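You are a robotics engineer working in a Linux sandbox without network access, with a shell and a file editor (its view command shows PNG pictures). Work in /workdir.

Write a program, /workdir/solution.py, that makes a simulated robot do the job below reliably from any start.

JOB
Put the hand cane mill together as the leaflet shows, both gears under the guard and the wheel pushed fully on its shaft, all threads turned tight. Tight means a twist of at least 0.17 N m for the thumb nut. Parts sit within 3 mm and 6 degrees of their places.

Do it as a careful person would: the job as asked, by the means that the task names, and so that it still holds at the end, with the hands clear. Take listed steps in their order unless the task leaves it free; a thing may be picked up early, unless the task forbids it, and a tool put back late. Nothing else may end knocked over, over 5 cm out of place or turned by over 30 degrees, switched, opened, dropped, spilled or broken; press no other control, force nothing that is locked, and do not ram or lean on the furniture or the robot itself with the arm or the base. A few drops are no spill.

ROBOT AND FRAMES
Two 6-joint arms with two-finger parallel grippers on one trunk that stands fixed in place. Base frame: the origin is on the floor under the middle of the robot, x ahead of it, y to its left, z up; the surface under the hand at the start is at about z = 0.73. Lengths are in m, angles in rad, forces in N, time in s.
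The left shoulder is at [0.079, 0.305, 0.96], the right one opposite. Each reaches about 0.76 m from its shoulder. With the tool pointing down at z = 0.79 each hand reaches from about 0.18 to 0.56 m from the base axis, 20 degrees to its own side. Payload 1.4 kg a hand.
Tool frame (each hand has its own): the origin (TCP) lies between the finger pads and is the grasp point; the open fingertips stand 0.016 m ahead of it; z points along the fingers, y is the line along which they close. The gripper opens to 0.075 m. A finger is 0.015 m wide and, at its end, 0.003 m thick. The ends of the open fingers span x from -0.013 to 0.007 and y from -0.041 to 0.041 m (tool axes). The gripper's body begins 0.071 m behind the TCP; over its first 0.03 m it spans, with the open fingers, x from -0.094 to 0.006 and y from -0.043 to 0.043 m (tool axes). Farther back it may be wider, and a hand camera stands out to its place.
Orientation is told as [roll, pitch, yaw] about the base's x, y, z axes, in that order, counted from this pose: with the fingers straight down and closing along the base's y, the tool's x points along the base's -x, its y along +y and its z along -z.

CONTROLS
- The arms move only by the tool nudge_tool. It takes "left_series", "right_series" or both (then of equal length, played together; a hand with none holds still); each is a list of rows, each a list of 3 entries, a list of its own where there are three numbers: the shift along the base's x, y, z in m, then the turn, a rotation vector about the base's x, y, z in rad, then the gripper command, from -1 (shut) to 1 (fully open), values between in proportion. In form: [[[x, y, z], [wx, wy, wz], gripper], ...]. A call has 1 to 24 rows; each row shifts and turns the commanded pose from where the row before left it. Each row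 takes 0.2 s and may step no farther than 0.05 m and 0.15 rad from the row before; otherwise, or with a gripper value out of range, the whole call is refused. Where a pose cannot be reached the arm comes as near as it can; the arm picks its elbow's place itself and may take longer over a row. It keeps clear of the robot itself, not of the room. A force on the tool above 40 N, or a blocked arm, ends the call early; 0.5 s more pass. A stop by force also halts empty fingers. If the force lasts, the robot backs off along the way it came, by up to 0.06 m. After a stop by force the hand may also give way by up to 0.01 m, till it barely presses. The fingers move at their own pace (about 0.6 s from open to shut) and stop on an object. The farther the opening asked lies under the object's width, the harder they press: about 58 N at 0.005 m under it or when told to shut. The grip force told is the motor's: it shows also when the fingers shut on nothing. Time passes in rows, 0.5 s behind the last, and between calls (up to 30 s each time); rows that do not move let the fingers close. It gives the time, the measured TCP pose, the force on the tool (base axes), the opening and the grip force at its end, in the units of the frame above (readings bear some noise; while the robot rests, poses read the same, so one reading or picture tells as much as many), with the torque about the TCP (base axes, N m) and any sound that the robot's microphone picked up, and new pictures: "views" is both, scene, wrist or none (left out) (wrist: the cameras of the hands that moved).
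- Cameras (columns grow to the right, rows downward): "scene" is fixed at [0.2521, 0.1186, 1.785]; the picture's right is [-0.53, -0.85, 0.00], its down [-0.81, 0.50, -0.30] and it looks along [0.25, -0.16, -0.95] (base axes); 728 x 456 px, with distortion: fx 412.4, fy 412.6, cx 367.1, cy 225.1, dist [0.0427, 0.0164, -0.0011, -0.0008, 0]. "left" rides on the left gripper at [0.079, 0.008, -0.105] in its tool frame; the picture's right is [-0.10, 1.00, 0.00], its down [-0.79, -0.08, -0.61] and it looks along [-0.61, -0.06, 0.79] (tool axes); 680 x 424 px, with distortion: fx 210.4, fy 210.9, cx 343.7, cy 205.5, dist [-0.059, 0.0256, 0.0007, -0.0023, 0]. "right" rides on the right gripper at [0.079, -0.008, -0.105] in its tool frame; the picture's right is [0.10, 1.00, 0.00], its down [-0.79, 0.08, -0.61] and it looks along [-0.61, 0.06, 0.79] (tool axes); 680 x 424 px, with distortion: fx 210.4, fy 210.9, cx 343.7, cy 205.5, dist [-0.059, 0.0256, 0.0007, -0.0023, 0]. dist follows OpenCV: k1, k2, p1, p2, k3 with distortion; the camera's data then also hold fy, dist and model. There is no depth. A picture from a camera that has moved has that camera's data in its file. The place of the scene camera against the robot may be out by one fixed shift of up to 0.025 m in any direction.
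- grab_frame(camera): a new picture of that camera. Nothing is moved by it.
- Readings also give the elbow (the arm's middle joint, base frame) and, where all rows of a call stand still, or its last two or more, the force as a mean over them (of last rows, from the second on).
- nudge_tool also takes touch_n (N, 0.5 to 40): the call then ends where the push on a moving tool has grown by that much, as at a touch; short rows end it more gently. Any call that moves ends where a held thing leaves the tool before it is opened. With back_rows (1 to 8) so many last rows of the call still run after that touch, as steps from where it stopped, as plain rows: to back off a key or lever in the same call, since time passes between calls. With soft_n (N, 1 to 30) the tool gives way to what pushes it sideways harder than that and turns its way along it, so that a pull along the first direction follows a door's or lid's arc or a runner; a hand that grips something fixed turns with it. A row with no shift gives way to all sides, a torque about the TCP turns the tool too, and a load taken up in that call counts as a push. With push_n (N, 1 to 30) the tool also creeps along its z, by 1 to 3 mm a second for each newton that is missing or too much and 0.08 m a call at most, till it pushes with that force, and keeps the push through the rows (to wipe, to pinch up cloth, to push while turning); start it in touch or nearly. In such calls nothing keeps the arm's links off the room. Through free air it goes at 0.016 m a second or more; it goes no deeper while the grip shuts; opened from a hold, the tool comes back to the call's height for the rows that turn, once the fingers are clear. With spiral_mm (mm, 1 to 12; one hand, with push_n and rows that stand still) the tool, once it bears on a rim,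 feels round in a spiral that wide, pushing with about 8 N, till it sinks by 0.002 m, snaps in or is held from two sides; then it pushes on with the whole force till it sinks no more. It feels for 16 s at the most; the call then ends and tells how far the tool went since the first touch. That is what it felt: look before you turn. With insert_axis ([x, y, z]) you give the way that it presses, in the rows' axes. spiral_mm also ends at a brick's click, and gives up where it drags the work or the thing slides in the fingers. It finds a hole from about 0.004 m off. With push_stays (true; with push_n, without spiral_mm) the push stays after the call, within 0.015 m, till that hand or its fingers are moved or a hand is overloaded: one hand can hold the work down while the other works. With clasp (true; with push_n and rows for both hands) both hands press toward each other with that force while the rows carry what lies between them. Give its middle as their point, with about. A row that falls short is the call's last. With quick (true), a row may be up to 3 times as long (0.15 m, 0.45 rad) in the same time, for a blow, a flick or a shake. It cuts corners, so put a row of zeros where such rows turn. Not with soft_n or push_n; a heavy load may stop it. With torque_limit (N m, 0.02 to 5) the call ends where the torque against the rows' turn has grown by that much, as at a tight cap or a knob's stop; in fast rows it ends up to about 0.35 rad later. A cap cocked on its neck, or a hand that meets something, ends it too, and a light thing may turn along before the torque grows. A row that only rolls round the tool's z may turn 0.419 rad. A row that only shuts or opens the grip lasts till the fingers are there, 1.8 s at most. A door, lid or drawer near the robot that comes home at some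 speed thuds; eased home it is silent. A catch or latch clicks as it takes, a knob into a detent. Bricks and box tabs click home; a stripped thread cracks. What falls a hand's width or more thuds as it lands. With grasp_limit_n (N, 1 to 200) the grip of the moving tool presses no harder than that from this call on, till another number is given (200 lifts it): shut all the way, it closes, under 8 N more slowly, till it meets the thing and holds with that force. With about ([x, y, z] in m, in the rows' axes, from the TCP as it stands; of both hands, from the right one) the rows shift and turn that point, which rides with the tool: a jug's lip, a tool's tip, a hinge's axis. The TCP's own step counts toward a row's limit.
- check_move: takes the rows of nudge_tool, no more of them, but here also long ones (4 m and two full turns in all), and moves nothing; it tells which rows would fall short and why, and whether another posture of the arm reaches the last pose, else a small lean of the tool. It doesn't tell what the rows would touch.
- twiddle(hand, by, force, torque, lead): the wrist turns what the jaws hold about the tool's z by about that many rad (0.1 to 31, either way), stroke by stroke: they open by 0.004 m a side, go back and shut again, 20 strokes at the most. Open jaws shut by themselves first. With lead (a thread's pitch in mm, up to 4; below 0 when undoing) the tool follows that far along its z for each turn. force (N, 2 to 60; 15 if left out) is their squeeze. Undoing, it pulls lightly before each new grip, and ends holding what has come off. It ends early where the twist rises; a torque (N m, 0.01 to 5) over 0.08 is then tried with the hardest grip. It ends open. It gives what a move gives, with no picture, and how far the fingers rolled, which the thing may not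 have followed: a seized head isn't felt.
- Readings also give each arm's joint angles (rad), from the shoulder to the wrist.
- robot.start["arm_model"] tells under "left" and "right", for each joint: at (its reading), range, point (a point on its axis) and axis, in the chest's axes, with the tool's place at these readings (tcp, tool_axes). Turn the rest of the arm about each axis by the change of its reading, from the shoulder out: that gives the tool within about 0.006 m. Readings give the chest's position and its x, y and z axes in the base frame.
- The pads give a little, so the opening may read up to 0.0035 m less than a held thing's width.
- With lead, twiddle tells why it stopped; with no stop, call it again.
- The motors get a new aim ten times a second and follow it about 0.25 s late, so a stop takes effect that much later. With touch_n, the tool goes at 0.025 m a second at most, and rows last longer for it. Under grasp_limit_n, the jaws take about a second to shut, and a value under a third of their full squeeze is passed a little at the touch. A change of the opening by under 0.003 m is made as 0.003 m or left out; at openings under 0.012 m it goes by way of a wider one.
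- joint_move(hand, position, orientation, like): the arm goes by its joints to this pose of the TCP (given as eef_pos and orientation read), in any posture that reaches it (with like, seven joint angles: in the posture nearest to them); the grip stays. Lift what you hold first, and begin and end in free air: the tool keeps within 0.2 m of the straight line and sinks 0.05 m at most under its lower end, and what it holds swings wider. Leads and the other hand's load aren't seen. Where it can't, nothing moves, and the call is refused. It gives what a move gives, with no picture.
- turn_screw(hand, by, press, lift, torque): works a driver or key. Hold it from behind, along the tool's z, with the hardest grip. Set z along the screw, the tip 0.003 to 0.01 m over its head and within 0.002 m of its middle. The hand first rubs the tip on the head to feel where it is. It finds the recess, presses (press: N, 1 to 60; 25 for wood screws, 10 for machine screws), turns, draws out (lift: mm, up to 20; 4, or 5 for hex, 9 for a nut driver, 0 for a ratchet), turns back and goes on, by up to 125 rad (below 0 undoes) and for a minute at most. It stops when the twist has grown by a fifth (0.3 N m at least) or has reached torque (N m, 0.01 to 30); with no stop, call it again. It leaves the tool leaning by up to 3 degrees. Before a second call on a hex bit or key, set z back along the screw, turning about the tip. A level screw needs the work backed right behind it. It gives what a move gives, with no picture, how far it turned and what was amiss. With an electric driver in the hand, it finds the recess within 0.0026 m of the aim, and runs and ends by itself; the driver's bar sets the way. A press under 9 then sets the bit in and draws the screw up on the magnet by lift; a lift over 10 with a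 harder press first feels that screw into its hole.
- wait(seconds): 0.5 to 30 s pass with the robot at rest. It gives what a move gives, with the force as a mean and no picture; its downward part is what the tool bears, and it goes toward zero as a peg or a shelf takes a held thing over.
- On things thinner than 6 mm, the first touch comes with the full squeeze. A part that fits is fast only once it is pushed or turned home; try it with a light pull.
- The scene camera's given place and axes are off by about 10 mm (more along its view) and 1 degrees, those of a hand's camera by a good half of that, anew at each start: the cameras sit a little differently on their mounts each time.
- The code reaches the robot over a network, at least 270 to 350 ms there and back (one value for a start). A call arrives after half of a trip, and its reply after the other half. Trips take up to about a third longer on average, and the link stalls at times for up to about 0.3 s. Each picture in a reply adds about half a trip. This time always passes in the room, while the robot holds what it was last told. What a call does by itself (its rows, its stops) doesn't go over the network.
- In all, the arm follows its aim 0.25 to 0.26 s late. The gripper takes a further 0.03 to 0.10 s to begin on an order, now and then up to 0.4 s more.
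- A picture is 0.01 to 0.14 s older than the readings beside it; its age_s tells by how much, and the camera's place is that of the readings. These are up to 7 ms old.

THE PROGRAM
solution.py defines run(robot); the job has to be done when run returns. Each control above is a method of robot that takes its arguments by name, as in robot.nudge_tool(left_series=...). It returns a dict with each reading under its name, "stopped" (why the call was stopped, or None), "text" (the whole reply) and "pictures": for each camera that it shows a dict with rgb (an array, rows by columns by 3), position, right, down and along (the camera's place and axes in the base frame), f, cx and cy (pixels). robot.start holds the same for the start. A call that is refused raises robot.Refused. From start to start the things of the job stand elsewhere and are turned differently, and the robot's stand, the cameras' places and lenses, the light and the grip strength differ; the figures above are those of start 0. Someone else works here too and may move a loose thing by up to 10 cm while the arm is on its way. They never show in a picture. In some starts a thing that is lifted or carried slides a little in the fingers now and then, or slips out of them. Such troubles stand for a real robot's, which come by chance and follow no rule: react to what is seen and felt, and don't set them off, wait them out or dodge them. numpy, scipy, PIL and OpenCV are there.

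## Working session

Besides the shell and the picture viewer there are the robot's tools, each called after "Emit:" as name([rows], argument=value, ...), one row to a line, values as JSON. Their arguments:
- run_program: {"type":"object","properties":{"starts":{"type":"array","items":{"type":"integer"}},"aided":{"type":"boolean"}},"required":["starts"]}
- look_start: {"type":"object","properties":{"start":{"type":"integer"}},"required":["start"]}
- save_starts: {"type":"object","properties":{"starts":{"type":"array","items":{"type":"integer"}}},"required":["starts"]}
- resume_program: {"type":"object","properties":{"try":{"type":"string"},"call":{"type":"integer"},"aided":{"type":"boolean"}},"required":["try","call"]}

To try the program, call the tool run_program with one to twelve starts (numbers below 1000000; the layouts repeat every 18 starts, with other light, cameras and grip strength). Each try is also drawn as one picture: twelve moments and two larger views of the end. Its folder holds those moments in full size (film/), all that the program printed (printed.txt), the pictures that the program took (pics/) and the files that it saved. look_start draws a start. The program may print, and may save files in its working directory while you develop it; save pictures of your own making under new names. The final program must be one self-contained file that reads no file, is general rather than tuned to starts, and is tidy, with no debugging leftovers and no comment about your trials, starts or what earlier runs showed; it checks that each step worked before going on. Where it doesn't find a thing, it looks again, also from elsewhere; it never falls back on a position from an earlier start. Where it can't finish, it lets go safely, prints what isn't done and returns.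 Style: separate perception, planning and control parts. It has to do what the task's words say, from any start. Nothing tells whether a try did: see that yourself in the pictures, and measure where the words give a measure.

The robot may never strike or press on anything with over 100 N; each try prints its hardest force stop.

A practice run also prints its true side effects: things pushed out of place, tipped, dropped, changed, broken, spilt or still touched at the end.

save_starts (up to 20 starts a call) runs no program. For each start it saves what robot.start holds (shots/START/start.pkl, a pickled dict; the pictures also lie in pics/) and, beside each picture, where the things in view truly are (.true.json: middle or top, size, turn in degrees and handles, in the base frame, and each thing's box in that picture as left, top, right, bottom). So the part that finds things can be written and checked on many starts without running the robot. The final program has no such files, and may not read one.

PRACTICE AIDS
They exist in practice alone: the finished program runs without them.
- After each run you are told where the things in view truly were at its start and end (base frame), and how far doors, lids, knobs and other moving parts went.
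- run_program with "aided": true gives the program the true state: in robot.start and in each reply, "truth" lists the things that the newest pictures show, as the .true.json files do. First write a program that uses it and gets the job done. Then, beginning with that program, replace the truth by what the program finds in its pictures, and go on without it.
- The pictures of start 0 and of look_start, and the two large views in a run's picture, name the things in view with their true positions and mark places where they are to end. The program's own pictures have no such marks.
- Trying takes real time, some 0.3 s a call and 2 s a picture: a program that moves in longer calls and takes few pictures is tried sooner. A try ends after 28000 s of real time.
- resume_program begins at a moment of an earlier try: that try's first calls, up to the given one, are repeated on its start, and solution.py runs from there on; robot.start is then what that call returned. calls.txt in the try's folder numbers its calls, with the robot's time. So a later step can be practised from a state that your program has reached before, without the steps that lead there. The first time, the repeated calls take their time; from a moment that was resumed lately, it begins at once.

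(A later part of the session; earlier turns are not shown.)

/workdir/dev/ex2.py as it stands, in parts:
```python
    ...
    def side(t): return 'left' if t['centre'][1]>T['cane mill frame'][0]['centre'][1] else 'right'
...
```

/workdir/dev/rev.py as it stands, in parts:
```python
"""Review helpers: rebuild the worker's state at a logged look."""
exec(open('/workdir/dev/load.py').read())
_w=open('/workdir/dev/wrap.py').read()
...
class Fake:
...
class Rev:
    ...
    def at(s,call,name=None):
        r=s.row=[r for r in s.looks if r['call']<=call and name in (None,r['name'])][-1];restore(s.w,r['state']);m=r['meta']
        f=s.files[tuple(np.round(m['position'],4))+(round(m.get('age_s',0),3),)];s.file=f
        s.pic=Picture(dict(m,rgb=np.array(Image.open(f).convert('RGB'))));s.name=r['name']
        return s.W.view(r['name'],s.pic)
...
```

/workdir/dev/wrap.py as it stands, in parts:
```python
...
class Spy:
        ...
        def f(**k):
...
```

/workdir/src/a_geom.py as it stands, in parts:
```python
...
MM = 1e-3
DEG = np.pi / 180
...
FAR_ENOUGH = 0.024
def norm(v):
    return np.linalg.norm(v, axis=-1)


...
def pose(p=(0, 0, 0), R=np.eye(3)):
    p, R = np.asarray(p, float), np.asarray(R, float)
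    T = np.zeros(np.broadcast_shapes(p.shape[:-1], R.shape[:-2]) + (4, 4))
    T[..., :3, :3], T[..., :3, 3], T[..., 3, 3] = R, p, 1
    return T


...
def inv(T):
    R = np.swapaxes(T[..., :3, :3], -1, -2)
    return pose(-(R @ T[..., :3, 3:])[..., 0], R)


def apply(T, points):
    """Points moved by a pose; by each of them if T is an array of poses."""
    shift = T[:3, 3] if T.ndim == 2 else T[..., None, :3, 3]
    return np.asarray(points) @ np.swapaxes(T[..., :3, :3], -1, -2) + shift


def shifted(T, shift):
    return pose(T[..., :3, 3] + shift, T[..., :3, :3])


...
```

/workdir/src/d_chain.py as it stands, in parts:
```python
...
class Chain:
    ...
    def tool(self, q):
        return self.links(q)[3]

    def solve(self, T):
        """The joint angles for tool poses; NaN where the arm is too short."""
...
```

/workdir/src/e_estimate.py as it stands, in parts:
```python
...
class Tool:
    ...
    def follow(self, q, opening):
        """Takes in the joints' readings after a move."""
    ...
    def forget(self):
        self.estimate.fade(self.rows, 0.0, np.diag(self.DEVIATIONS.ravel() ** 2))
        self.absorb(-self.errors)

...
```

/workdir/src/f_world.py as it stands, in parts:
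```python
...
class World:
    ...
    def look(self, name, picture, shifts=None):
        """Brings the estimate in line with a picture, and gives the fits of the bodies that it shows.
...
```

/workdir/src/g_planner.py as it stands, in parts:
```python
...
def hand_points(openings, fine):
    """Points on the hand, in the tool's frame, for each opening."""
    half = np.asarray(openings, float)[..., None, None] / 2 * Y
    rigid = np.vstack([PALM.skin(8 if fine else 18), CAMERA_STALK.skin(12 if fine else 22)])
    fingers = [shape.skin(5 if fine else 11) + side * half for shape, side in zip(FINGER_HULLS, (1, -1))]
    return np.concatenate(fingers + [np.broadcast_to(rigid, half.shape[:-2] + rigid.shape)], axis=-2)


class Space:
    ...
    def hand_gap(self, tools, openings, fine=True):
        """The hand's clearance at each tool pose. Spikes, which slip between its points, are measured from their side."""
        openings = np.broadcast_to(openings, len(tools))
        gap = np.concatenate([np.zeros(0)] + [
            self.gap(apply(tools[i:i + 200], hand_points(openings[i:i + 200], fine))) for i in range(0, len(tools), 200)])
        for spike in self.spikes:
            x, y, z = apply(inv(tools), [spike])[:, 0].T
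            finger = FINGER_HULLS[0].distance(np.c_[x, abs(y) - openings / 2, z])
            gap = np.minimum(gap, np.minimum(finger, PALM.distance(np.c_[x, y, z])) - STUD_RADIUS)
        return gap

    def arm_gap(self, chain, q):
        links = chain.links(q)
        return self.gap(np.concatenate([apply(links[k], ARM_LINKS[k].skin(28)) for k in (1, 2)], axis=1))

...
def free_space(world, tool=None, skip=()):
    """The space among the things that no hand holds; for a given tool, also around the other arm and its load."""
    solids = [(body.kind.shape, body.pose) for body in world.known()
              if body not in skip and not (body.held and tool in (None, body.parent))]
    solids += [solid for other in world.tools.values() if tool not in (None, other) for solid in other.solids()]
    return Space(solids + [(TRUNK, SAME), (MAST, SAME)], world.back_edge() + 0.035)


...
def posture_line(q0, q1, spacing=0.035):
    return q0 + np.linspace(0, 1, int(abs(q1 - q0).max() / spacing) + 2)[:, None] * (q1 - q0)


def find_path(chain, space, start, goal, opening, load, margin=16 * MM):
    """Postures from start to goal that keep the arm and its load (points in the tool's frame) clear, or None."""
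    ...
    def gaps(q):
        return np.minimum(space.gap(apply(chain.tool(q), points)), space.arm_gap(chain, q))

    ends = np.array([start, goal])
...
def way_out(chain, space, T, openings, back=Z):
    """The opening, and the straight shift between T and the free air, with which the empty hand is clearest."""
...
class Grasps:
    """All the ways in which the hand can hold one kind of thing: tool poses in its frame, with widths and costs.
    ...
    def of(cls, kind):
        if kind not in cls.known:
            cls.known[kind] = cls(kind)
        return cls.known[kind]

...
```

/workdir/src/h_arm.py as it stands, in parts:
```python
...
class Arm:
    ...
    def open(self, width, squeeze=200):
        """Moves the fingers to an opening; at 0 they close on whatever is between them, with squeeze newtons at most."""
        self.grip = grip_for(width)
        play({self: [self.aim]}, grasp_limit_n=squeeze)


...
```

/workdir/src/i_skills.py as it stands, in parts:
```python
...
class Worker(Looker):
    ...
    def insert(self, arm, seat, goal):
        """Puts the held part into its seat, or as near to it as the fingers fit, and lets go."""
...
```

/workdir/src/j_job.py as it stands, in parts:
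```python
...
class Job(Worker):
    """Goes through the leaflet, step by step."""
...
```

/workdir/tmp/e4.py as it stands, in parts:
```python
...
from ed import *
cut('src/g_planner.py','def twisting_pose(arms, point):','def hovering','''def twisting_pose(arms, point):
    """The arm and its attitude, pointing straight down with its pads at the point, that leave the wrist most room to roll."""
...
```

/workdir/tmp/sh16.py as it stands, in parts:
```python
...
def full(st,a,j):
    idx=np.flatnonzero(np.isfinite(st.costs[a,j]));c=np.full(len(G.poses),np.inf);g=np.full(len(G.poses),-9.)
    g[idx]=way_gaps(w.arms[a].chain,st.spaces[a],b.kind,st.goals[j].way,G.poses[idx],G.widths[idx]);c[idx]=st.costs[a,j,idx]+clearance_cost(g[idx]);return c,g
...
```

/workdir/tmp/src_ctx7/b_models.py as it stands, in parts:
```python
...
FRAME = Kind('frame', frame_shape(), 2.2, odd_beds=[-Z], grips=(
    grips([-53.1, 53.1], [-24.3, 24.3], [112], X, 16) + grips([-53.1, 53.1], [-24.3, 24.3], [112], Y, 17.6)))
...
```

View /workdir/tmp/a.png

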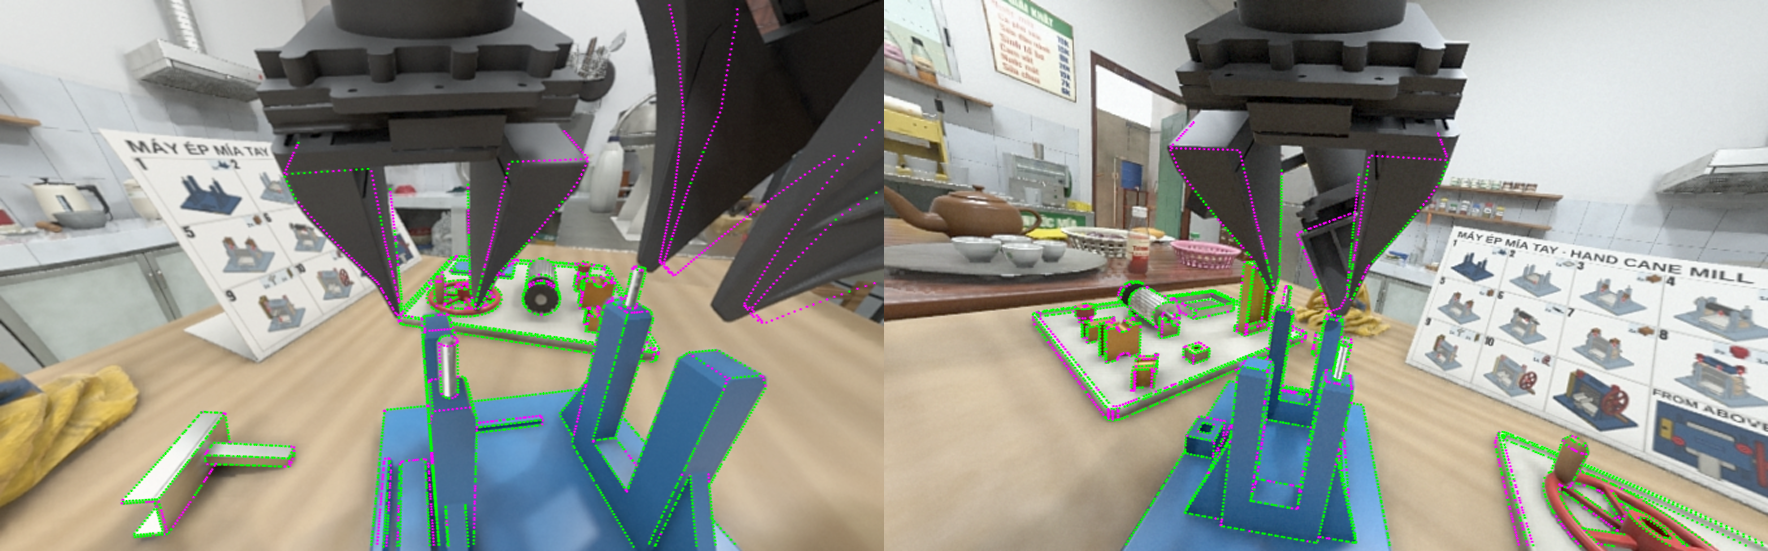

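```bash
cd /workdir; cat > tmp/e.py <<'E'
import sys;sys.path.insert(0,'/workdir/dev');from ed import *
sub('g_planner.py','''        """The hand's clearance at each tool pose. Spikes, which slip between its points, are measured from their side."""
        openings = np.broadcast_to(openings, len(tools))
        gap = np.concatenate([np.zeros(0)] + [
            self.gap(apply(tools[i:i + 200], hand_points(openings[i:i + 200], fine))) for i in range(0, len(tools), 200)])
        for spike in self.spikes:
''','''        """The hand's clearance at each tool pose."""
        openings = np.broadcast_to(openings, len(tools))
        gaps = [self.gap(apply(tools[i:i + 200], hand_points(openings[i:i + 200], fine)))
                for i in range(0, len(tools), 200)]
        return np.minimum(np.concatenate([np.zeros(0)] + gaps), self.spike_gap(tools, openings))

    def spike_gap(self, tools, openings):
        """Thin spikes slip between the hand's points, so the clearance is also measured from their tips."""
        gap = np.full(len(tools), FAR_ENOUGH)
        for spike in self.spikes:
''')
sub('g_planner.py','''        return np.minimum(space.gap(apply(chain.tool(q), points)), space.arm_gap(chain, q))
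''','''        tools = chain.tool(q)
        return np.min([space.gap(apply(tools, points)), space.spike_gap(tools, opening), space.arm_gap(chain, q)], axis=0)
''')
E
python tmp/e.py; grep -n "FAR_ENOUGH" src/a_geom.py; sed -n 245,278p src/a_geom.py; cat > tmp/v.py <<'E'
exec(open('/workdir/dev/rev.py').read())
R=Rev('030_start42');s=R.L['start']
w=Job(Fake(s));W=w.world
for n in ('scene','left','right'): w.look(n,data=s['pictures'][n])
ev=sorted([r for r in R.L['rows'] if r['call']>0],key=lambda r:r['call'])
for r in ev:
    if r['call']>14: break
    if r['kind']=='look':
        m=r['meta'];f=R.files[tuple(np.round(m['position'],4))+(round(m.get('age_s',0),3),)]
        d=dict(m,rgb=np.array(Image.open(f).convert('RGB')))
        fits=[f for f in w.look(r['name'],data=d).values() if f.count>=20];ok=sum(map(credible,fits))>=max(len(fits)/2,3)
        print(r['call'],r['name'],sum(map(credible,fits)),len(fits),ok,W.tools['left'].errors[0]/DEG)
        if not ok: W.forget(r['name'])
    else: W.follow(r['reply'])
R=Rev('030_start51');R.at(35);W=R.W
for m in R.moves:
    if 35<m['call']<=38: W.follow(m['reply'])
arm=R.w.arms[1];T=W.frame.pose@pose(np.array([57.1,-24.3,116.5])*MM)
G=Grasps.of(FRAME);k=np.argmin(norm(G.poses[:,:3,3]-np.array([57.1,-24.3,116.5])*MM)+norm(G.poses[:,:3,2]-(-.67,0,-.74))+norm(G.poses[:,:3,0]-(inv(W.frame.pose)@arm.chain.tool(np.array([-0.78,0.62,1.45,0.39,1.35,-0.13])))[:3,0]))
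T=W.frame.pose@G.poses[k];sp=free_space(W,arm.tool);t=time.time();op,out=way_out(arm.chain,sp,T,[.0386,.0316,.0246]);print(op,out*1e3,time.time()-t,'gap at hover',sp.hand_gap(shifted(T,out)[None],op))
t=time.time();p=find_path(arm.chain,sp,arm.tool.posture,arm.chain.solve(shifted(T,out)),op,np.zeros((0,3)));print(len(p),time.time()-t)
q=posture_line(p[-2],p[-1])[-14:];print(sp.hand_gap(arm.chain.tool(q),op)*1e3)
E
python tmp/v.py
```

```text
22:FAR_ENOUGH = 0.024
260:        origin = self.low - FAR_ENOUGH
261:        values = np.full(np.ceil((self.high + FAR_ENOUGH - origin) / cell).astype(int) + 1, FAR_ENOUGH, np.float32)
264:            part = tuple(slice(int((a - FAR_ENOUGH - o) / cell), int((b + FAR_ENOUGH - o) / cell) + 1)
275:        """Each point's distance from the solids, negative inside and FAR_ENOUGH at most."""
277:        return map_coordinates(values, ((points - origin) / cell).T, order=1, cval=FAR_ENOUGH)
        return self.skins[spacing]

    def contains(self, points):
        inside = np.zeros(len(points), bool)
        for planes, centre, radius in zip(self.planes, self.centres, self.radii):
            near = np.flatnonzero(((points - centre) ** 2).sum(1) <= radius ** 2)
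            inside[near] |= (points[near] @ planes[:, :3].T + planes[:, 3]).max(1) < 0
        for planes in self.cut_planes:
            inside &= (points @ planes[:, :3].T + planes[:, 3]).max(1) > 0
        return inside

    @cached_property
    def field(self):
        """Origin, cell size and values of a grid of distances from the solids."""
        cell = max(1.5 * MM, self.radius / 70)
        origin = self.low - FAR_ENOUGH
        values = np.full(np.ceil((self.high + FAR_ENOUGH - origin) / cell).astype(int) + 1, FAR_ENOUGH, np.float32)
        for corners, faces in zip(self.corners, self.faces):
            low, high = corners.min(0), corners.max(0)
            part = tuple(slice(int((a - FAR_ENOUGH - o) / cell), int((b + FAR_ENOUGH - o) / cell) + 1)
                         for a, b, o in zip(low, high, origin))
            x, y, z = axes = [(o + i * cell).astype(np.float32) for o, i in zip(origin, np.ogrid[part])]
            outside = np.sqrt(sum((v - np.clip(v, a, b)) ** 2 for v, a, b in zip(axes, low, high)))
            depth = np.where(outside > 0, outside, -1).astype(np.float32)
            for a, b, c, d in faces.astype(np.float32):
                np.maximum(depth, a * x + b * y + (c * z + d), out=depth)
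            np.minimum(values[part], depth, out=values[part])
        return origin, cell, values

    def distance(self, points):
        """Each point's distance from the solids, negative inside and FAR_ENOUGH at most."""
        origin, cell, values = self.field
        return map_coordinates(values, ((points - origin) / cell).T, order=1, cval=FAR_ENOUGH)

3 right 8 8 True [ 1.29  0.06  0.78 -1.6   1.8   4.97]
5 right 7 7 True [ 1.3   0.07  0.8  -1.6   1.71  5.15]
7 right 7 7 True [ 1.34  0.08  0.83 -1.57  1.65  5.27]
10 left 0 11 False [ 1.77  0.34  1.26 -2.34  1.98  5.35]
12 left 0 5 False [ 0.  0.  0.  0. -0. -0.]
14 left 8 8 True [-0.98  0.11  0.   -4.8   1.54  3.01]
0.0386 [ 0.  0. 48.] 0.2960550785064697 gap at hover [0.02]
3 0.02367377281188965
[21.   21.   21.   21.   21.   21.   21.   21.   21.   19.41 13.62  9.31  3.49 15.52]
```

```bash
cd /workdir; ls; wc -l src/*.py; cat tmp/v.py
```

```text
crop.py
crops.py
dev
mont.py
old
pics
runs
shots
solution.py
src
start0
tmp
   298 src/a_geom.py
   226 src/b_models.py
   235 src/c_vision.py
    94 src/d_chain.py
   145 src/e_estimate.py
   392 src/f_world.py
   624 src/g_planner.py
   226 src/h_arm.py
   511 src/i_skills.py
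   237 src/j_job.py
  2988 total
exec(open('/workdir/dev/rev.py').read())
R=Rev('030_start42');s=R.L['start']
w=Job(Fake(s));W=w.world
for n in ('scene','left','right'): w.look(n,data=s['pictures'][n])
ev=sorted([r for r in R.L['rows'] if r['call']>0],key=lambda r:r['call'])
for r in ev:
    if r['call']>14: break
    if r['kind']=='look':
        m=r['meta'];f=R.files[tuple(np.round(m['position'],4))+(round(m.get('age_s',0),3),)]
        d=dict(m,rgb=np.array(Image.open(f).convert('RGB')))
        fits=[f for f in w.look(r['name'],data=d).values() if f.count>=20];ok=sum(map(credible,fits))>=max(len(fits)/2,3)
        print(r['call'],r['name'],sum(map(credible,fits)),len(fits),ok,W.tools['left'].errors[0]/DEG)
        if not ok: W.forget(r['name'])
    else: W.follow(r['reply'])
R=Rev('030_start51');R.at(35);W=R.W
for m in R.moves:
    if 35<m['call']<=38: W.follow(m['reply'])
arm=R.w.arms[1];T=W.frame.pose@pose(np.array([57.1,-24.3,116.5])*MM)
G=Grasps.of(FRAME);k=np.argmin(norm(G.poses[:,:3,3]-np.array([57.1,-24.3,116.5])*MM)+norm(G.poses[:,:3,2]-(-.67,0,-.74))+norm(G.poses[:,:3,0]-(inv(W.frame.pose)@arm.chain.tool(np.array([-0.78,0.62,1.45,0.39,1.35,-0.13])))[:3,0]))
T=W.frame.pose@G.poses[k];sp=free_space(W,arm.tool);t=time.time();op,out=way_out(arm.chain,sp,T,[.0386,.0316,.0246]);print(op,out*1e3,time.time()-t,'gap at hover',sp.hand_gap(shifted(T,out)[None],op))
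t=time.time();p=find_path(arm.chain,sp,arm.tool.posture,arm.chain.solve(shifted(T,out)),op,np.zeros((0,3)));print(len(p),time.time()-t)
q=posture_line(p[-2],p[-1])[-14:];print(sp.hand_gap(arm.chain.tool(q),op)*1e3)
```

```bash
cd /workdir; cat src/g_planner.py
```

```text
# ======================================================================================
# Planning: free space
# ======================================================================================
ATTITUDES = np.array([turns(Z, azimuth * DEG) @ turns(Y, -tilt * DEG) @ TOOL_DOWN @ turns(Z, roll * DEG)
                      for tilt in range(0, 70, 11) for azimuth in range(0, 360, 20 if tilt else 360)
                      for roll in range(0, 360, 30 if tilt else 10)])


def hand_points(openings, fine):
    """Points on the hand, in the tool's frame, for each opening."""
    half = np.asarray(openings, float)[..., None, None] / 2 * Y
    rigid = np.vstack([PALM.skin(8 if fine else 18), CAMERA_STALK.skin(12 if fine else 22)])
    fingers = [shape.skin(5 if fine else 11) + side * half for shape, side in zip(FINGER_HULLS, (1, -1))]
    return np.concatenate(fingers + [np.broadcast_to(rigid, half.shape[:-2] + rigid.shape)], axis=-2)


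class Space:
    """The solids that the robot keeps clear of, over the table and short of what stands behind the trays."""

    def __init__(self, solids, back=np.inf, floor=TABLE):
        self.solids, self.back, self.floor = list(solids), back, floor
        corners = [apply(T, shape.vertices) for shape, T in self.solids]
        self.boxes = [np.float32([v.min(0) - FAR_ENOUGH, v.max(0) + FAR_ENOUGH]) for v in corners]
        self.spikes = [tip for shape, T in self.solids if shape is FRAME.shape for tip in apply(T, STUD_TIPS)]

    def plus(self, solids):
        return Space(self.solids + list(solids), self.back, self.floor)

    def gap(self, points):
        """The least clearance of each set of points; points has the shape (sets, points, 3)."""
        gap = np.full(len(points), FAR_ENOUGH)
        if not len(points):
            return gap
        axes = np.ascontiguousarray(np.moveaxis(points, -1, 0), np.float32)
        low, high = axes.min(2).T, axes.max(2).T
        gap = np.minimum(gap, np.minimum(low[:, 2] - self.floor, self.back - high[:, 0]))
        for (shape, T), (a, b) in zip(self.solids, self.boxes):
            sets = np.flatnonzero((low < b).all(1) & (high > a).all(1) & (gap > -2 * MM))
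            x, y, z = axes[:, sets]
            i, j = np.nonzero((x > a[0]) & (x < b[0]) & (y > a[1]) & (y < b[1]) & (z > a[2]) & (z < b[2]))
            if len(i):
                np.minimum.at(gap, sets[i], shape.distance(apply(inv(T), points[sets[i], j])))
        return gap

    def hand_gap(self, tools, openings, fine=True):
        """The hand's clearance at each tool pose."""
        openings = np.broadcast_to(openings, len(tools))
        gaps = [self.gap(apply(tools[i:i + 200], hand_points(openings[i:i + 200], fine)))
                for i in range(0, len(tools), 200)]
        return np.minimum(np.concatenate([np.zeros(0)] + gaps), self.spike_gap(tools, openings))

    def spike_gap(self, tools, openings):
        """Thin spikes slip between the hand's points, so the clearance is also measured from their tips."""
        gap = np.full(len(tools), FAR_ENOUGH)
        for spike in self.spikes:
            x, y, z = apply(inv(tools), [spike])[:, 0].T
            finger = FINGER_HULLS[0].distance(np.c_[x, abs(y) - openings / 2, z])
            gap = np.minimum(gap, np.minimum(finger, PALM.distance(np.c_[x, y, z])) - STUD_RADIUS)
        return gap

    def arm_gap(self, chain, q):
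        links = chain.links(q)
        return self.gap(np.concatenate([apply(links[k], ARM_LINKS[k].skin(28)) for k in (1, 2)], axis=1))

    def whole_gap(self, chain, q, opening):
        return min(self.hand_gap(chain.tool(q[None]), opening, False)[0], self.arm_gap(chain, q[None])[0])


def free_space(world, tool=None, skip=()):
    """The space among the things that no hand holds; for a given tool, also around the other arm and its load."""
    solids = [(body.kind.shape, body.pose) for body in world.known()
              if body not in skip and not (body.held and tool in (None, body.parent))]
    solids += [solid for other in world.tools.values() if tool not in (None, other) for solid in other.solids()]
    return Space(solids + [(TRUNK, SAME), (MAST, SAME)], world.back_edge() + 0.035)


def beside_parked(space, arms):
    """For each arm, the space that is left to it while the other is parked."""
    return [space.plus(solid for other in arms if other is not arm for solid in other.tool.solids(other.tool.home))
            for arm in arms]


class Ground:
    """The bare table top between the trays' outer edges, as a map of distances from what stands on it."""
    CELL = 2 * MM
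    CORNER = np.array([0.1, -0.9])

    def __init__(self, space, trays):
        edges = np.vstack([apply(tray.pose, tray.kind.shape.vertices) for tray in trays])[:, 1]
        (x0, y0), (x1, y1) = self._cells(np.array([[NEAR_EDGE, edges.min() + 0.02], [space.back, edges.max() - 0.02]]))
        bare = np.zeros((900, 450), np.uint8)
        bare[y0:y1, x0:x1] = 1
        for shape, T in space.solids:
            corners = apply(T, shape.vertices)
            if corners[:, 2].min() < TABLE + 0.04:
                cv2.fillConvexPoly(bare, cv2.convexHull(self._cells(corners)), 0)
        self.distances = self.CELL * (cv2.distanceTransform(bare, cv2.DIST_L2, 5)
                                      - cv2.distanceTransform(1 - bare, cv2.DIST_L2, 5))

    def _cells(self, points):
        return np.clip(np.round((points[..., :2] - self.CORNER) / self.CELL), 0, [449, 899]).astype(np.int32)

    def room(self, points):
        cells = self._cells(points)
        return self.distances[cells[..., 1], cells[..., 0]]

    def spots(self, radius, count):
        """Well spread places with room for a thing of that radius and for the fingers."""
        grid = ground((NEAR_EDGE, 0.62), (-0.5, 0.51), 0.01)
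        grid = grid[self.room(grid) > radius + 0.016]
        spots, apart = [], np.full(len(grid), 0.11)
        while len(spots) < count and apart.max(initial=0) > 0.02:
            spots.append(grid[np.argmax(apart - 0.15 * norm((grid - (0.34, 0, TABLE)) * (2, 0.6, 0)))])
            apart = np.minimum(apart, norm(grid - spots[-1]))
        return spots


def line(T, shift, spacing=0.016):
    """Poses along a straight way that starts shift away from T and ends at T."""
    return shifted(T, np.linspace(1, 0, int(np.ceil(norm(shift) / spacing)) + 1)[:, None] * shift)


def polyline(T, shifts):
    """Poses along a way that leads through the shifts from T and ends at T."""
    corners = np.vstack([shifts, np.zeros(3)])
    return np.concatenate([line(shifted(T, b), a - b)[:-1] for a, b in zip(corners, corners[1:])] + [T[None]])


def posture_line(q0, q1, spacing=0.035):
    return q0 + np.linspace(0, 1, int(abs(q1 - q0).max() / spacing) + 2)[:, None] * (q1 - q0)


def find_path(chain, space, start, goal, opening, load, margin=16 * MM):
    """Postures from start to goal that keep the arm and its load (points in the tool's frame) clear, or None."""
    points = np.vstack([hand_points(opening, False), load])

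    def gaps(q):
        tools = chain.tool(q)
        return np.min([space.gap(apply(tools, points)), space.spike_gap(tools, opening), space.arm_gap(chain, q)], axis=0)

    ends = np.array([start, goal])
    allowance = gaps(ends) - 2.5 * MM
    marks = apply(chain.tool(ends), [(0, 0, 0), (0, 0, -0.12)])

    def free(a, b):
        q = posture_line(a, b)
        away = norm(apply(chain.tool(q), [(0, 0, 0), (0, 0, -0.12)])[:, None] - marks).min(2)
        need = np.minimum((allowance + 0.25 * np.maximum(away - 6 * MM, 0)).min(1), margin)
        return all((gaps(q[k::3]) >= need[k::3]).all() for k in (1, 2, 0))

    if free(start, goal):
        return [start, goal]
    raise_arm = np.array([0, -1.0, 0.35, 0.65, 0, 0])
    trees = [[[start]], [[goal]]]
    for attempt in range(400):
        side = attempt % 2
        level = min(attempt / 40, 1.0)
        branch = trees[side][0 if attempt < 30 else RANDOM.integers(len(trees[side]))]
        via = (branch[-1] + (ends[1 - side] - branch[-1]) * RANDOM.choice([0, 0.15, 0.3, 0.5])
               + raise_arm * RANDOM.uniform(0.06, 0.25 + 0.5 * level)
               + RANDOM.standard_normal(6) * RANDOM.uniform(0, 0.4) * level ** 2)
        via = np.clip(via, chain.low + 5 * DEG, chain.high - 5 * DEG)
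        if chain.reach(via) < chain.LEAST_REACH or not free(branch[-1], via):
            continue
        trees[side].append(branch + [via])
        for other in sorted(trees[1 - side], key=lambda b: len(b) + norm(b[-1] - via))[:4]:
            if free(via, other[-1]):
                path = branch + [via] + other[::-1]
                return path[::-1] if side else path
    return None


def way_out(chain, space, T, openings, back=Z):
    """The opening, and the straight shift between T and the free air, with which the empty hand is clearest."""
    options = []
    steps = np.arange(0, 0.15, 0.008)
    for direction in (back, -T[:3, 2], unit(back - T[:3, 2]), Z):
        tools = shifted(T, steps[:, None] * direction)
        within = np.cumprod(chain.room(chain.solve(tools)).min(1) > 3 * DEG).sum()
        for opening in openings if within > 3 else ():
            gaps = space.hand_gap(tools[:within], opening)
            gaps[0] = space.hand_gap(tools[[0] * 4], np.linspace(openings[-1], opening, 4)).min()
            gaps[1:4] = space.hand_gap(shifted(T, np.arange(2, 25, 2)[:, None] * MM * direction), opening).reshape(3, 4).min(1)
            end = 3 + np.argmax(np.minimum(gaps[3:], 13 * MM) - 0.02 * abs(steps[3:within] - 0.04))
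            least = np.minimum(gaps[:end + 1], 6 * MM)
            options.append((least.min() + 0.3 * least.mean() + 0.2 * min(gaps[end], 13 * MM) - 0.004 * steps[end]
                            - 1e-5 * len(options), opening, steps[end] * direction))
    return max(options, key=lambda option: option[0])[1:] if options else (openings[-1], np.zeros(3))


def lifting_way(space, shape, T, leads):
    """The way, ending at T, along which a thing best comes free: straight up, or through the shifts in leads."""
    def merit_of(way):
        gaps = space.gap(apply(way, shape.skin(6)))
        return min(gaps[0], 8 * MM) + 3 * min(gaps[:-1].min() + 2 * MM, 0) - 1e-5 * len(way)

    return max([line(T, height * Z) for height in (0.04, 0.07, 0.1, 0.13)] + [polyline(T, leads)] * bool(len(leads)), key=merit_of)


def viewpoints(arms, space, point, standoff, used=()):
    """Yields arms with free tool poses, best first, whose cameras have a clear and new view of the point."""
    R, far = np.tile(ATTITUDES, (4, 1, 1)), np.repeat([1, 1.4, 1.9, 2.6], len(ATTITUDES))
    tools = pose(point - R[:, :, 2] * (standoff * far)[:, None], R)
    eyes = apply(tools, [EYE])[:, 0]
    rays = unit(point - eyes)
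    worth = 1.5 * np.log(far) + ramp(-rays[:, 2], 0.8, 0.4) + sum(2 * ramp(rays @ ray, 0.75, 1) for ray in used)
    postures = [arm.chain.solve(tools) for arm in arms]
    costs = np.array([worth + arm.chain.strain(q) + 0.15 * np.nan_to_num(norm(q - arm.tool.q))
                      for arm, q in zip(arms, postures)])
    order = np.argsort(costs, axis=None)[:np.isfinite(costs).sum()]
    for batch in np.array_split(order, len(order) // 100 + 1):
        batch = batch[space.hand_gap(tools[batch % len(tools)], FULL_OPENING, False) > 20 * MM]
        for a, k in zip(*np.unravel_index(batch, costs.shape)):
            solids = [(shape, shifted(T, -eyes[k])) for shape, T in space.solids]
            if (space.arm_gap(arms[a].chain, postures[a][k:k + 1])[0] > 20 * MM
                    and first_hits(solids, rays[k:k + 1])[0][0] > norm(point - eyes[k]) - 0.03):
                yield arms[a], tools[k]


# ======================================================================================
# Planning: grasps and regrasps
# ======================================================================================
SITE_X, SITE_YAW = 0.345, -41 * DEG


class Grasps:
    """All the ways in which the hand can hold one kind of thing: tool poses in its frame, with widths and costs.

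    They are sorted into families: grasps that are the same but for a symmetry of the thing.
    """
    known = {}

    @classmethod
    def of(cls, kind):
        if kind not in cls.known:
            cls.known[kind] = cls(kind)
        return cls.known[kind]

    def __init__(self, kind):
        around = turns(Y, np.arange(0, 360, 6) * DEG)
        around = np.concatenate([around, HALF_TURNS['z'] @ around])
        R = np.concatenate([aligning(Y, grip.axis) @ around for grip in kind.grips])
        centres, _, widths, costs = (np.repeat(np.array(v), len(around), axis=0) for v in zip(*kind.grips))
        poses = pose(centres - R @ PAD, R)
        keep = np.flatnonzero(Space([(kind.shape, SAME)], floor=-np.inf).hand_gap(poses, ajar(widths), False) > 0.8 * MM)
        family = self._families(kind, poses[keep])
        keep = keep[np.argsort(family)]
        self.family = np.unique(np.sort(family), return_inverse=True)[1]
        self.starts = np.flatnonzero(np.diff(self.family, prepend=-1))
        self.poses, self.widths = poses[keep], widths[keep]
        pad = np.array(list(itertools.product(np.linspace(-7, 6, 6), [0], np.linspace(-10, 12, 9)))) * MM
        depth = np.maximum(self.widths / 2 - 1.2 * MM, 0)[:, None, None] * Y
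        touch = np.min([kind.shape.contains(apply(self.poses, pad + side * depth).reshape(-1, 3))
                        .reshape(len(keep), -1).mean(1) for side in (1, -1)], axis=0)
        lever = norm(np.cross(centres[keep] - kind.shape.middle, R[keep, :, 1]))
        self.costs = costs[keep] + ramp(touch, 0.6, 0.0) ** 2 + min(kind.mass, 0.5) * lever / 0.012

    @staticmethod
    def _families(kind, poses):
        def features(T):
            return (T[:, :3] * [1, 1, 1, 30]).reshape(len(T), -1)

        tree, family = cKDTree(features(poses)), np.arange(len(poses))
        for twin in kind.twins:
            distance, index = tree.query(features(twin @ poses), distance_upper_bound=0.02)
            family = np.where(np.isfinite(distance), np.minimum(family, index), family)
        return family

    def by_family(self, costs):
        return np.minimum.reduceat(costs, self.starts, axis=-1)


def ajar(width):
    """The least opening with which the fingers pass a thing of that width."""
    return np.clip(width + 7 * MM, 12.5 * MM, FULL_OPENING)


def clearance_cost(gap):
    return np.where(gap > 0.8 * MM, 3 * ramp(gap, 7 * MM, 0) ** 2 + 0.3 * ramp(gap, 15 * MM, 0), np.inf)


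def posture_costs(chain, way, grasps):
    """Strain of the arm on a way of a thing with each grasp; inf where it cannot follow."""
    cost = np.full(len(grasps), np.inf)
    downward = -grasps[:, :3, 2] @ way[-1, 2, :3]
    left = np.flatnonzero(downward > -0.15)
    q = chain.solve(way[-1] @ grasps[left])
    strain = chain.strain(q)
    left, q, strain = (v[np.isfinite(strain)] for v in (left, q, strain))
    far = chain.solve(way[0] @ grasps[left])
    cost[left] = np.where(abs(far - q).max(-1) < 1.2, np.maximum(strain, chain.strain(far)), np.inf)
< truncated lines 294-379 >
... usable = np.isfinite(self.costs[:, j]).any(0)
                self.costs[:, j, usable] += (2 * blindness(space, kind.shape, goal.mouth, poses[usable]) ** 2
                                             + 6 * (self.grasps.widths[usable] > goal.span))
        self.costs += self.grasps.costs / 2 + added
        self.checked = np.zeros(self.costs.shape, bool)
        self.best = self.grasps.by_family(self.costs)

    def member(self, a, j, family):
        members = np.flatnonzero(self.grasps.family == family)
        return members[self.costs[a, j, members].argmin()]

    def confirm(self, a, j, family, elsewhere):
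        """Whether the family's best grasp is known to be free. If not, checks a batch of the most promising."""
        if self.checked[a, j, self.member(a, j, family)]:
            return True
        total = np.where(self.checked[a, j], np.inf, self.costs[a, j] + elsewhere[self.grasps.family])
        batch = np.argsort(total)[:min(16 + self.checked[a, j].sum(), np.isfinite(total).sum())]
        self.costs[a, j, batch] += clearance_cost(way_gaps(self.arms[a].chain, self.spaces[a], self.kind, self.goals[j].way,
                                                           self.grasps.poses[batch], self.grasps.widths[batch]))
        self.checked[a, j, batch] = True
        self.best[a, j] = self.grasps.by_family(self.costs[a, j])
        return False


class Router:
    """Finds how to bring a thing from where it lies to a goal, by way of regrasps on the table if need be."""
    LEG_COST = 3.0

    def __init__(self, arms, space, kind, lift, goals, spots, shunned=0.0):
        self.arms, self.space, self.kind, self.spots = arms, space, kind, spots
        self.first = Stops(arms, space, kind, [Goal(lift)], shunned)
        self.last = Stops(arms, space, kind, goals)

    def first_leg(self):
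        """The first leg of the cheapest route, or None."""
        cost, hops = self._search(self._direct)
        if cost > 2 * self.LEG_COST and np.isfinite(self.first.best).any() and self.kind.beds and self.spots:
            self.between = Stops(self.arms, self.space, self.kind, table_goals(self.kind, self.spots))
            cost, hops = min((cost, hops), self._search(self._by_stopovers), key=lambda route: route[0])
        self.cost, self.hops = cost, hops
        if not hops:
            return None
        a, family, _, (stops, j) = hops[0]
        grasps, goal = stops.grasps, stops.goals[j]
        taken, left = self.first.member(a, 0, family), stops.member(a, j, family)
        twin = grasps.poses[left] @ inv(grasps.poses[taken])
        goal = goal._replace(way=goal.way @ twin, rest=None if goal.rest is None else goal.rest @ twin)
        return Leg(self.arms[a], grasps.poses[taken], grasps.widths[taken], goal)

    def _direct(self):
        total = self.first.best + self.last.best
        a, j, family = np.unravel_index(total.argmin(), total.shape)
        return total[a, j, family], [(a, family, (self.first, 0), (self.last, j))]

    def _by_stopovers(self):
        table, finish = self.between.best, self.last.best.min(1)
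        holding, trail, best = self.first.best[:, 0], [], (np.inf, [])
        for depth in (1, 2, 3):
            arrive = (holding[:, None] + table).transpose(1, 0, 2).reshape(table.shape[1], -1)
            regrasp = (arrive.min(1) + self.LEG_COST)[None, :, None] + table
            holding = regrasp.min(1)
            trail.append((arrive.argmin(1), regrasp.argmin(1)))
            total = holding + finish
            if total.min() < best[0]:
                a, family = np.unravel_index(total.argmin(), total.shape)
                target, hops = (self.last, self.last.best[a, :, family].argmin()), []
                for came_with, taken_from in trail[::-1]:
                    origin = (self.between, taken_from[a, family])
                    hops.append((a, family, origin, target))
                    target, (a, family) = origin, np.unravel_index(came_with[origin[1]], total.shape)
                best = total.min(), [(a, family, (self.first, 0), target)] + hops[::-1]
            if best[0] < (depth + 2) * self.LEG_COST:
                break
        return best

    @staticmethod
    def _search(cheapest):
        """Checks the cheapest route for collisions, batch by batch, until it has passed all checks."""
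        for _ in range(500):
            cost, hops = cheapest()
            if not np.isfinite(cost):
                break
            visits = [(a, family, here, there) for a, family, *ends in hops for here, there in (ends, ends[::-1])]
            visits.sort(key=lambda visit: len(visit[2][0].goals))
            if all(stops.confirm(a, j, family, other.best[a, k]) for a, family, (stops, j), (other, k) in visits):
                return cost, hops
        return np.inf, []


def slanted_leg(arms, space, kind, lift):
    """A way to take a thing that no square grasp reaches: closed on at a slant, it swivels or wedges in the fingers."""
    grasps, thing, skin = Grasps.of(kind), Space([(kind.shape, SAME)], floor=-np.inf), kind.shape.skin(3)
    picks = RANDOM.integers(len(grasps.poses), size=40000)
    slants = RANDOM.uniform(-0.85, 0.85, (len(picks), 3)) * (1, 0.06, 1)
    poses = grasps.poses[picks] @ pose(PAD, Rotation.from_rotvec(slants).as_matrix()) @ pose(-PAD)
    legs = []
    for arm, room in zip(arms, beside_parked(space, arms)):
        costs = posture_costs(arm.chain, lift, poses) + 4 * norm(slants) ** 2 + grasps.costs[picks] / 2
        left = np.argsort(costs)[:min(np.isfinite(costs).sum(), 5000)]
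        left = left[room.hand_gap(lift[-1] @ poses[left], ajar(grasps.widths[picks[left]]), False) > 2.5 * MM][:400]
        points = apply(inv(poses[left]), skin)
        between = (abs(points[..., 0]) < 11 * MM) & (abs(points[..., 2] - 3 * MM) < 13 * MM)
        widths = 2 * abs(points[..., 1] * between).max(1, initial=0)
        gaps = np.minimum(thing.hand_gap(poses[left], ajar(widths)) + MM,
                          way_gaps(arm.chain, room, kind, lift, poses[left], widths) - MM)
        legs += [(cost, Leg(arm, poses[k], width, None, True))
                 for cost, k, width in zip(costs[left] + clearance_cost(gaps), left, widths) if cost < np.inf and width < 0.066]
    return min(legs, key=lambda leg: leg[0])[1] if legs else None


def work_site(floor, arms, frame):
    """A place near the robot's middle where the hands reach all seats of the frame, the farther thumb nut too."""
    sites = np.array([flat_pose(SITE_X, y, TABLE, SITE_YAW) for y in np.arange(-0.045, 0.2, 0.005)])
    studs = apply(sites, [seat.pose[:3, 3] for seat in LEAFLET if seat.kind is NUT])
    reach = np.min([norm((studs - arm.chain.mount[:3, 3])[..., :2]) for arm in arms], axis=0).max(1)
    room, y = np.minimum(floor.room(apply(sites, FRAME.shape.skin(10))).min(1), 0.012), sites[:, 1, 3]
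    return sites[np.argmax(room - 0.3 * np.maximum(reach - 0.41, 0) - 0.04 * abs(y) - 0.01 * abs(y - frame[1, 3]))]


def frame_path(floor, start, goal):
    """Poses by which the frame can go over the bare table from start to goal, as short and as clear as can be."""
    outline = thinned(FRAME.shape.skin(8) * (1, 1, 0), 0.008)
    outline = outline[(abs(outline[:, :2]) > FRAME.shape.high[:2] - 4 * MM).any(1)]
    first = np.r_[start[:2, 3], heading(start)]
    last = np.r_[goal[:2, 3], first[2] + wrap(heading(goal) - first[2])]
    shares = np.linspace(0, 1, 14)[1:, None]
    vias, spread = np.array([first + (last - first) * k / 4 for k in (1, 2, 3)]), np.array([0.07, 0.06, 0.6])
    for _ in range(12):
        tries = vias + RANDOM.standard_normal((200, 3, 3)) * spread * np.linspace(0, 1, 200)[:, None, None]
        corners = np.concatenate([np.tile(first, (200, 1, 1)), tries, np.tile(last, (200, 1, 1))], axis=1)
        ways = (corners[:, :-1, None] + np.diff(corners, axis=1)[:, :, None] * shares).reshape(200, -1, 3)
        poses = pose(np.dstack([ways[..., :2], np.full(ways.shape[:2], TABLE)]), turns(Z, ways[..., 2]))
        lengths = norm(np.diff(ways, axis=1, prepend=corners[:, :1]) * (1, 1, 0.1))
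        crowding = np.maximum(0.022 - floor.room(apply(poses, outline)).min(-1), 0) / 0.02
        turning = abs(np.diff(ways[..., 2], prepend=first[2])) * ramp(abs(ways[..., 0] - 0.39), 0.03, 0.2)
        best = np.argmin((lengths * (1 + 12 * crowding ** 2 + 3 * lengths) + 0.15 * turning).sum(1))
        vias, spread = tries[best], 0.75 * spread
    return np.concatenate([start[None], poses[best]])


def carrying_legs(arms, space, path):
    """For each arm a grasp on a post, such that together they carry the frame as far along the path as they can."""
    grasps = Grasps.of(FRAME)
    usable = np.flatnonzero((grasps.poses[:, 2, 2] < -0.3)
                            & (Space([(FRAME.shape, SAME)], floor=-1).hand_gap(grasps.poses, grasps.widths + 0.014) > 4 * MM))
    poses, widths = grasps.poses[usable], grasps.widths[usable] + 0.02
    strains = []
    for arm in arms:
        q = arm.chain.solve(path[:, None] @ poses)
        strain = np.maximum(arm.chain.strain(q), arm.chain.strain(arm.chain.solve(shifted(path[:, None] @ poses, 0.035 * Z))))
        strain[1:][~(abs(np.diff(q, axis=0)).max(-1) < 0.5)] = np.inf
        strains.append(np.maximum.accumulate(strain))
    counts = np.minimum((strains[0] < 1.3).sum(0)[:, None], (strains[1] < 1.3).sum(0))
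    done = np.r_[0, np.cumsum([norm(step_between(A, B) * (1, 1, 0, 0, 0, 0.15)) for A, B in zip(path, path[1:])])]
    left, right = np.indices(counts.shape)
    middles = (poses[left, :2, 3] + poses[right, :2, 3]) / 2
    costs = (20 * norm(middles) + strains[0][counts - 1, left] + strains[1][counts - 1, right]
             + 2 * (poses[left, 2, 2] + poses[right, 2, 2]) + 0.15 * RANDOM.random(counts.shape))
    costs[abs(middles[..., 0]) > 0.02] = np.inf
    unfinished = np.r_[[np.inf] * 4, 30 * (done[-1] - done[3:-1]) + 2, 0]
    hopes, apart, best = costs + unfinished[counts], {}, (np.inf, None)
    for i, j in zip(*np.unravel_index(np.argsort(hopes, axis=None), hopes.shape)):
        if hopes[i, j] >= best[0] - 1:
            break
        if i not in apart:
            hand = Space(hand_solids(poses[i], widths[i], FINGER_HULLS) + [(CAMERA_STALK, poses[i])], floor=-1)
            apart[i] = np.isfinite(hopes[i])
            apart[i][apart[i]] = hand.hand_gap(poses[apart[i]], widths[apart[i]], False) > 0.016
        count = _clear_together(arms, space, path[:counts[i, j]], poses[[i, j]], widths[[i, j]]) if apart[i][j] else 0
        if costs[i, j] + unfinished[count] < best[0]:
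            best = costs[i, j] + unfinished[count], [Leg(arm, poses[g], grasps.widths[usable[g]], Goal(path[:count]))
                                                     for arm, g in zip(arms, (i, j))]
    return best[1]


def _clear_together(arms, space, way, grasps, openings):
    """For how many poses of the way the arms keep clear of the room and, truly and by their readings, of each other."""
    count = 0
    for k in np.linspace(0, len(way) - 1, len(way) // 6 + 2).astype(int):
        true = [arm.chain.solve(way[k] @ grasp) for arm, grasp in zip(arms, grasps)]
        read = [arm.tool.reading_for(q) for arm, q in zip(arms, true)]
        for postures, margin in ((read, 0.018), (true, 0.013)):
            for this, other in ((0, 1), (1, 0)):
                room = Space(arms[other].tool.solids(postures[other], openings[other]))
                if room.whole_gap(arms[this].chain, postures[this], openings[this]) < margin:
                    return count
        if min(space.whole_gap(arm.chain, q, opening) for arm, q, opening in zip(arms, true, openings)) < 0.015:
            return count
        count = k + 1
    return count


def pushing_pose(arms, space, shape, target, point, direction, across, openings, distance):
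    """The arm, its hand's pose and its opening that end a push at a point of a thing that has then come to target.

    The fingertips stand side by side along across. The first of the openings is liked best.
    """
    ahead = np.c_[np.cross(across, direction), across, direction]
    tilted = turns(across, np.arange(-75, 76, 5) * DEG) @ ahead
    R = np.concatenate([tilted, tilted @ HALF_TURNS['z']])
    tools = pose(point - R @ FINGERTIP, R)
    costs = np.array([np.maximum(*(arm.chain.strain(arm.chain.solve(shifted(tools, -d * direction))) for d in (0, distance)))
                      + 0.1 * np.nan_to_num(norm(arm.chain.solve(tools) - arm.tool.q)) for arm in arms])
    costs += 2 * (1 - R[:, :, 2] @ unit(direction - Z)) + 0.15 * RANDOM.random(costs.shape)
    costs = costs + 0.4 * np.arange(len(openings))[:, None, None]
    thing, backs, best = Space([(shape, target)], floor=-np.inf), np.arange(0, 14, 0.5) * MM, (np.inf, None, None, None)
    for o, a, k in zip(*np.unravel_index(np.argsort(costs, axis=None), costs.shape)):
        if costs[o, a, k] >= best[0]:
            break
        clear = thing.hand_gap(shifted(tools[k], -backs[:, None] * direction), openings[o]) > 0
        T = shifted(tools[k], -backs[clear.argmax()] * direction)
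        gap = space.hand_gap(line(T, -distance * direction, 0.008), openings[o]).min()
        if clear.any() and costs[o, a, k] + clearance_cost(gap - MM) < best[0]:
            best = costs[o, a, k] + clearance_cost(gap - MM), arms[a], T, openings[o]
    return best[1:]


def reachable_goal(arm, space, kind, goals, grasp, width):
    """A good one of the goals for a thing that is already in the hand, or None."""
    costs = np.array([goal.cost + 0.2 * RANDOM.random() + posture_costs(arm.chain, goal.way, grasp[None])[0] for goal in goals])
    free = [(np.inf, -1, None)]
    for j in np.argsort(costs):
        if costs[j] >= min(free)[0] or len(free) > 16:
            break
        goal = goals[j]
        if -(goal.way[-1] @ grasp)[:3, 2] @ way_back(goal.way) > np.cos(min(goal.lean + 3 * DEG, np.pi)):
            gap = way_gaps(arm.chain, space, kind, goal.way, grasp[None], np.array([width]))[0]
            if gap > 0:
                free.append((costs[j] + clearance_cost(gap + 0.8 * MM), j, goal))
    return min(free)[2]


def twisting_pose(arms, point):
    """The arm and its attitude, pointing straight down with its pads at the point, that leave the wrist most room to roll."""
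    tools = pose(point + PAD, turns(Z, np.arange(0, 360, 5) * DEG) @ TOOL_DOWN)
    postures = [arm.chain.solve(tools) for arm in arms]
    costs = np.array([4 * ramp(arm.chain.room(q).min(1), 25 * DEG, 0) ** 2 + 3 * abs(q[:, 5]) + 0.2 * norm(q - arm.tool.q)
                      for arm, q in zip(arms, postures)])
    a, k = np.unravel_index(np.nanargmin(costs), costs.shape)
    return arms[a], tools[k, :3, :3]


def hovering(chain, T):
    """A pose over one that points down. It leans outward, as the wrist may not bend any further."""
    outward = unit((T - chain.mount)[:3, 3] * (1, 1, 0))
    return pose(T[:3, 3] + 26 * MM * Z, turns(np.cross(outward, Z), 9 * DEG) @ T[:3, :3])
```

```bash
cd /workdir; cat >> tmp/v.py <<'E'
tools=arm.chain.tool(q)
print('coarse',sp.gap(apply(tools,hand_points(op,False)))*1e3)
print('fine',sp.gap(apply(tools,hand_points(op,True)))*1e3)
print('spike',sp.spike_gap(tools,op)*1e3)
print('steps',norm(np.diff(tools[:,:3,3],axis=0))*1e3)
q0=arm.tool.posture;print('start gap',sp.hand_gap(arm.chain.tool(q0[None]),op)*1e3, sp.arm_gap(arm.chain,np.array([q0,p[-1]]))*1e3)
E
sed -i '2,13d' tmp/v.py; python tmp/v.py
```

```text
  File "/workdir/tmp/v.py", line 2
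    else: W.follow(r['reply'])
IndentationError: unexpected indent
```

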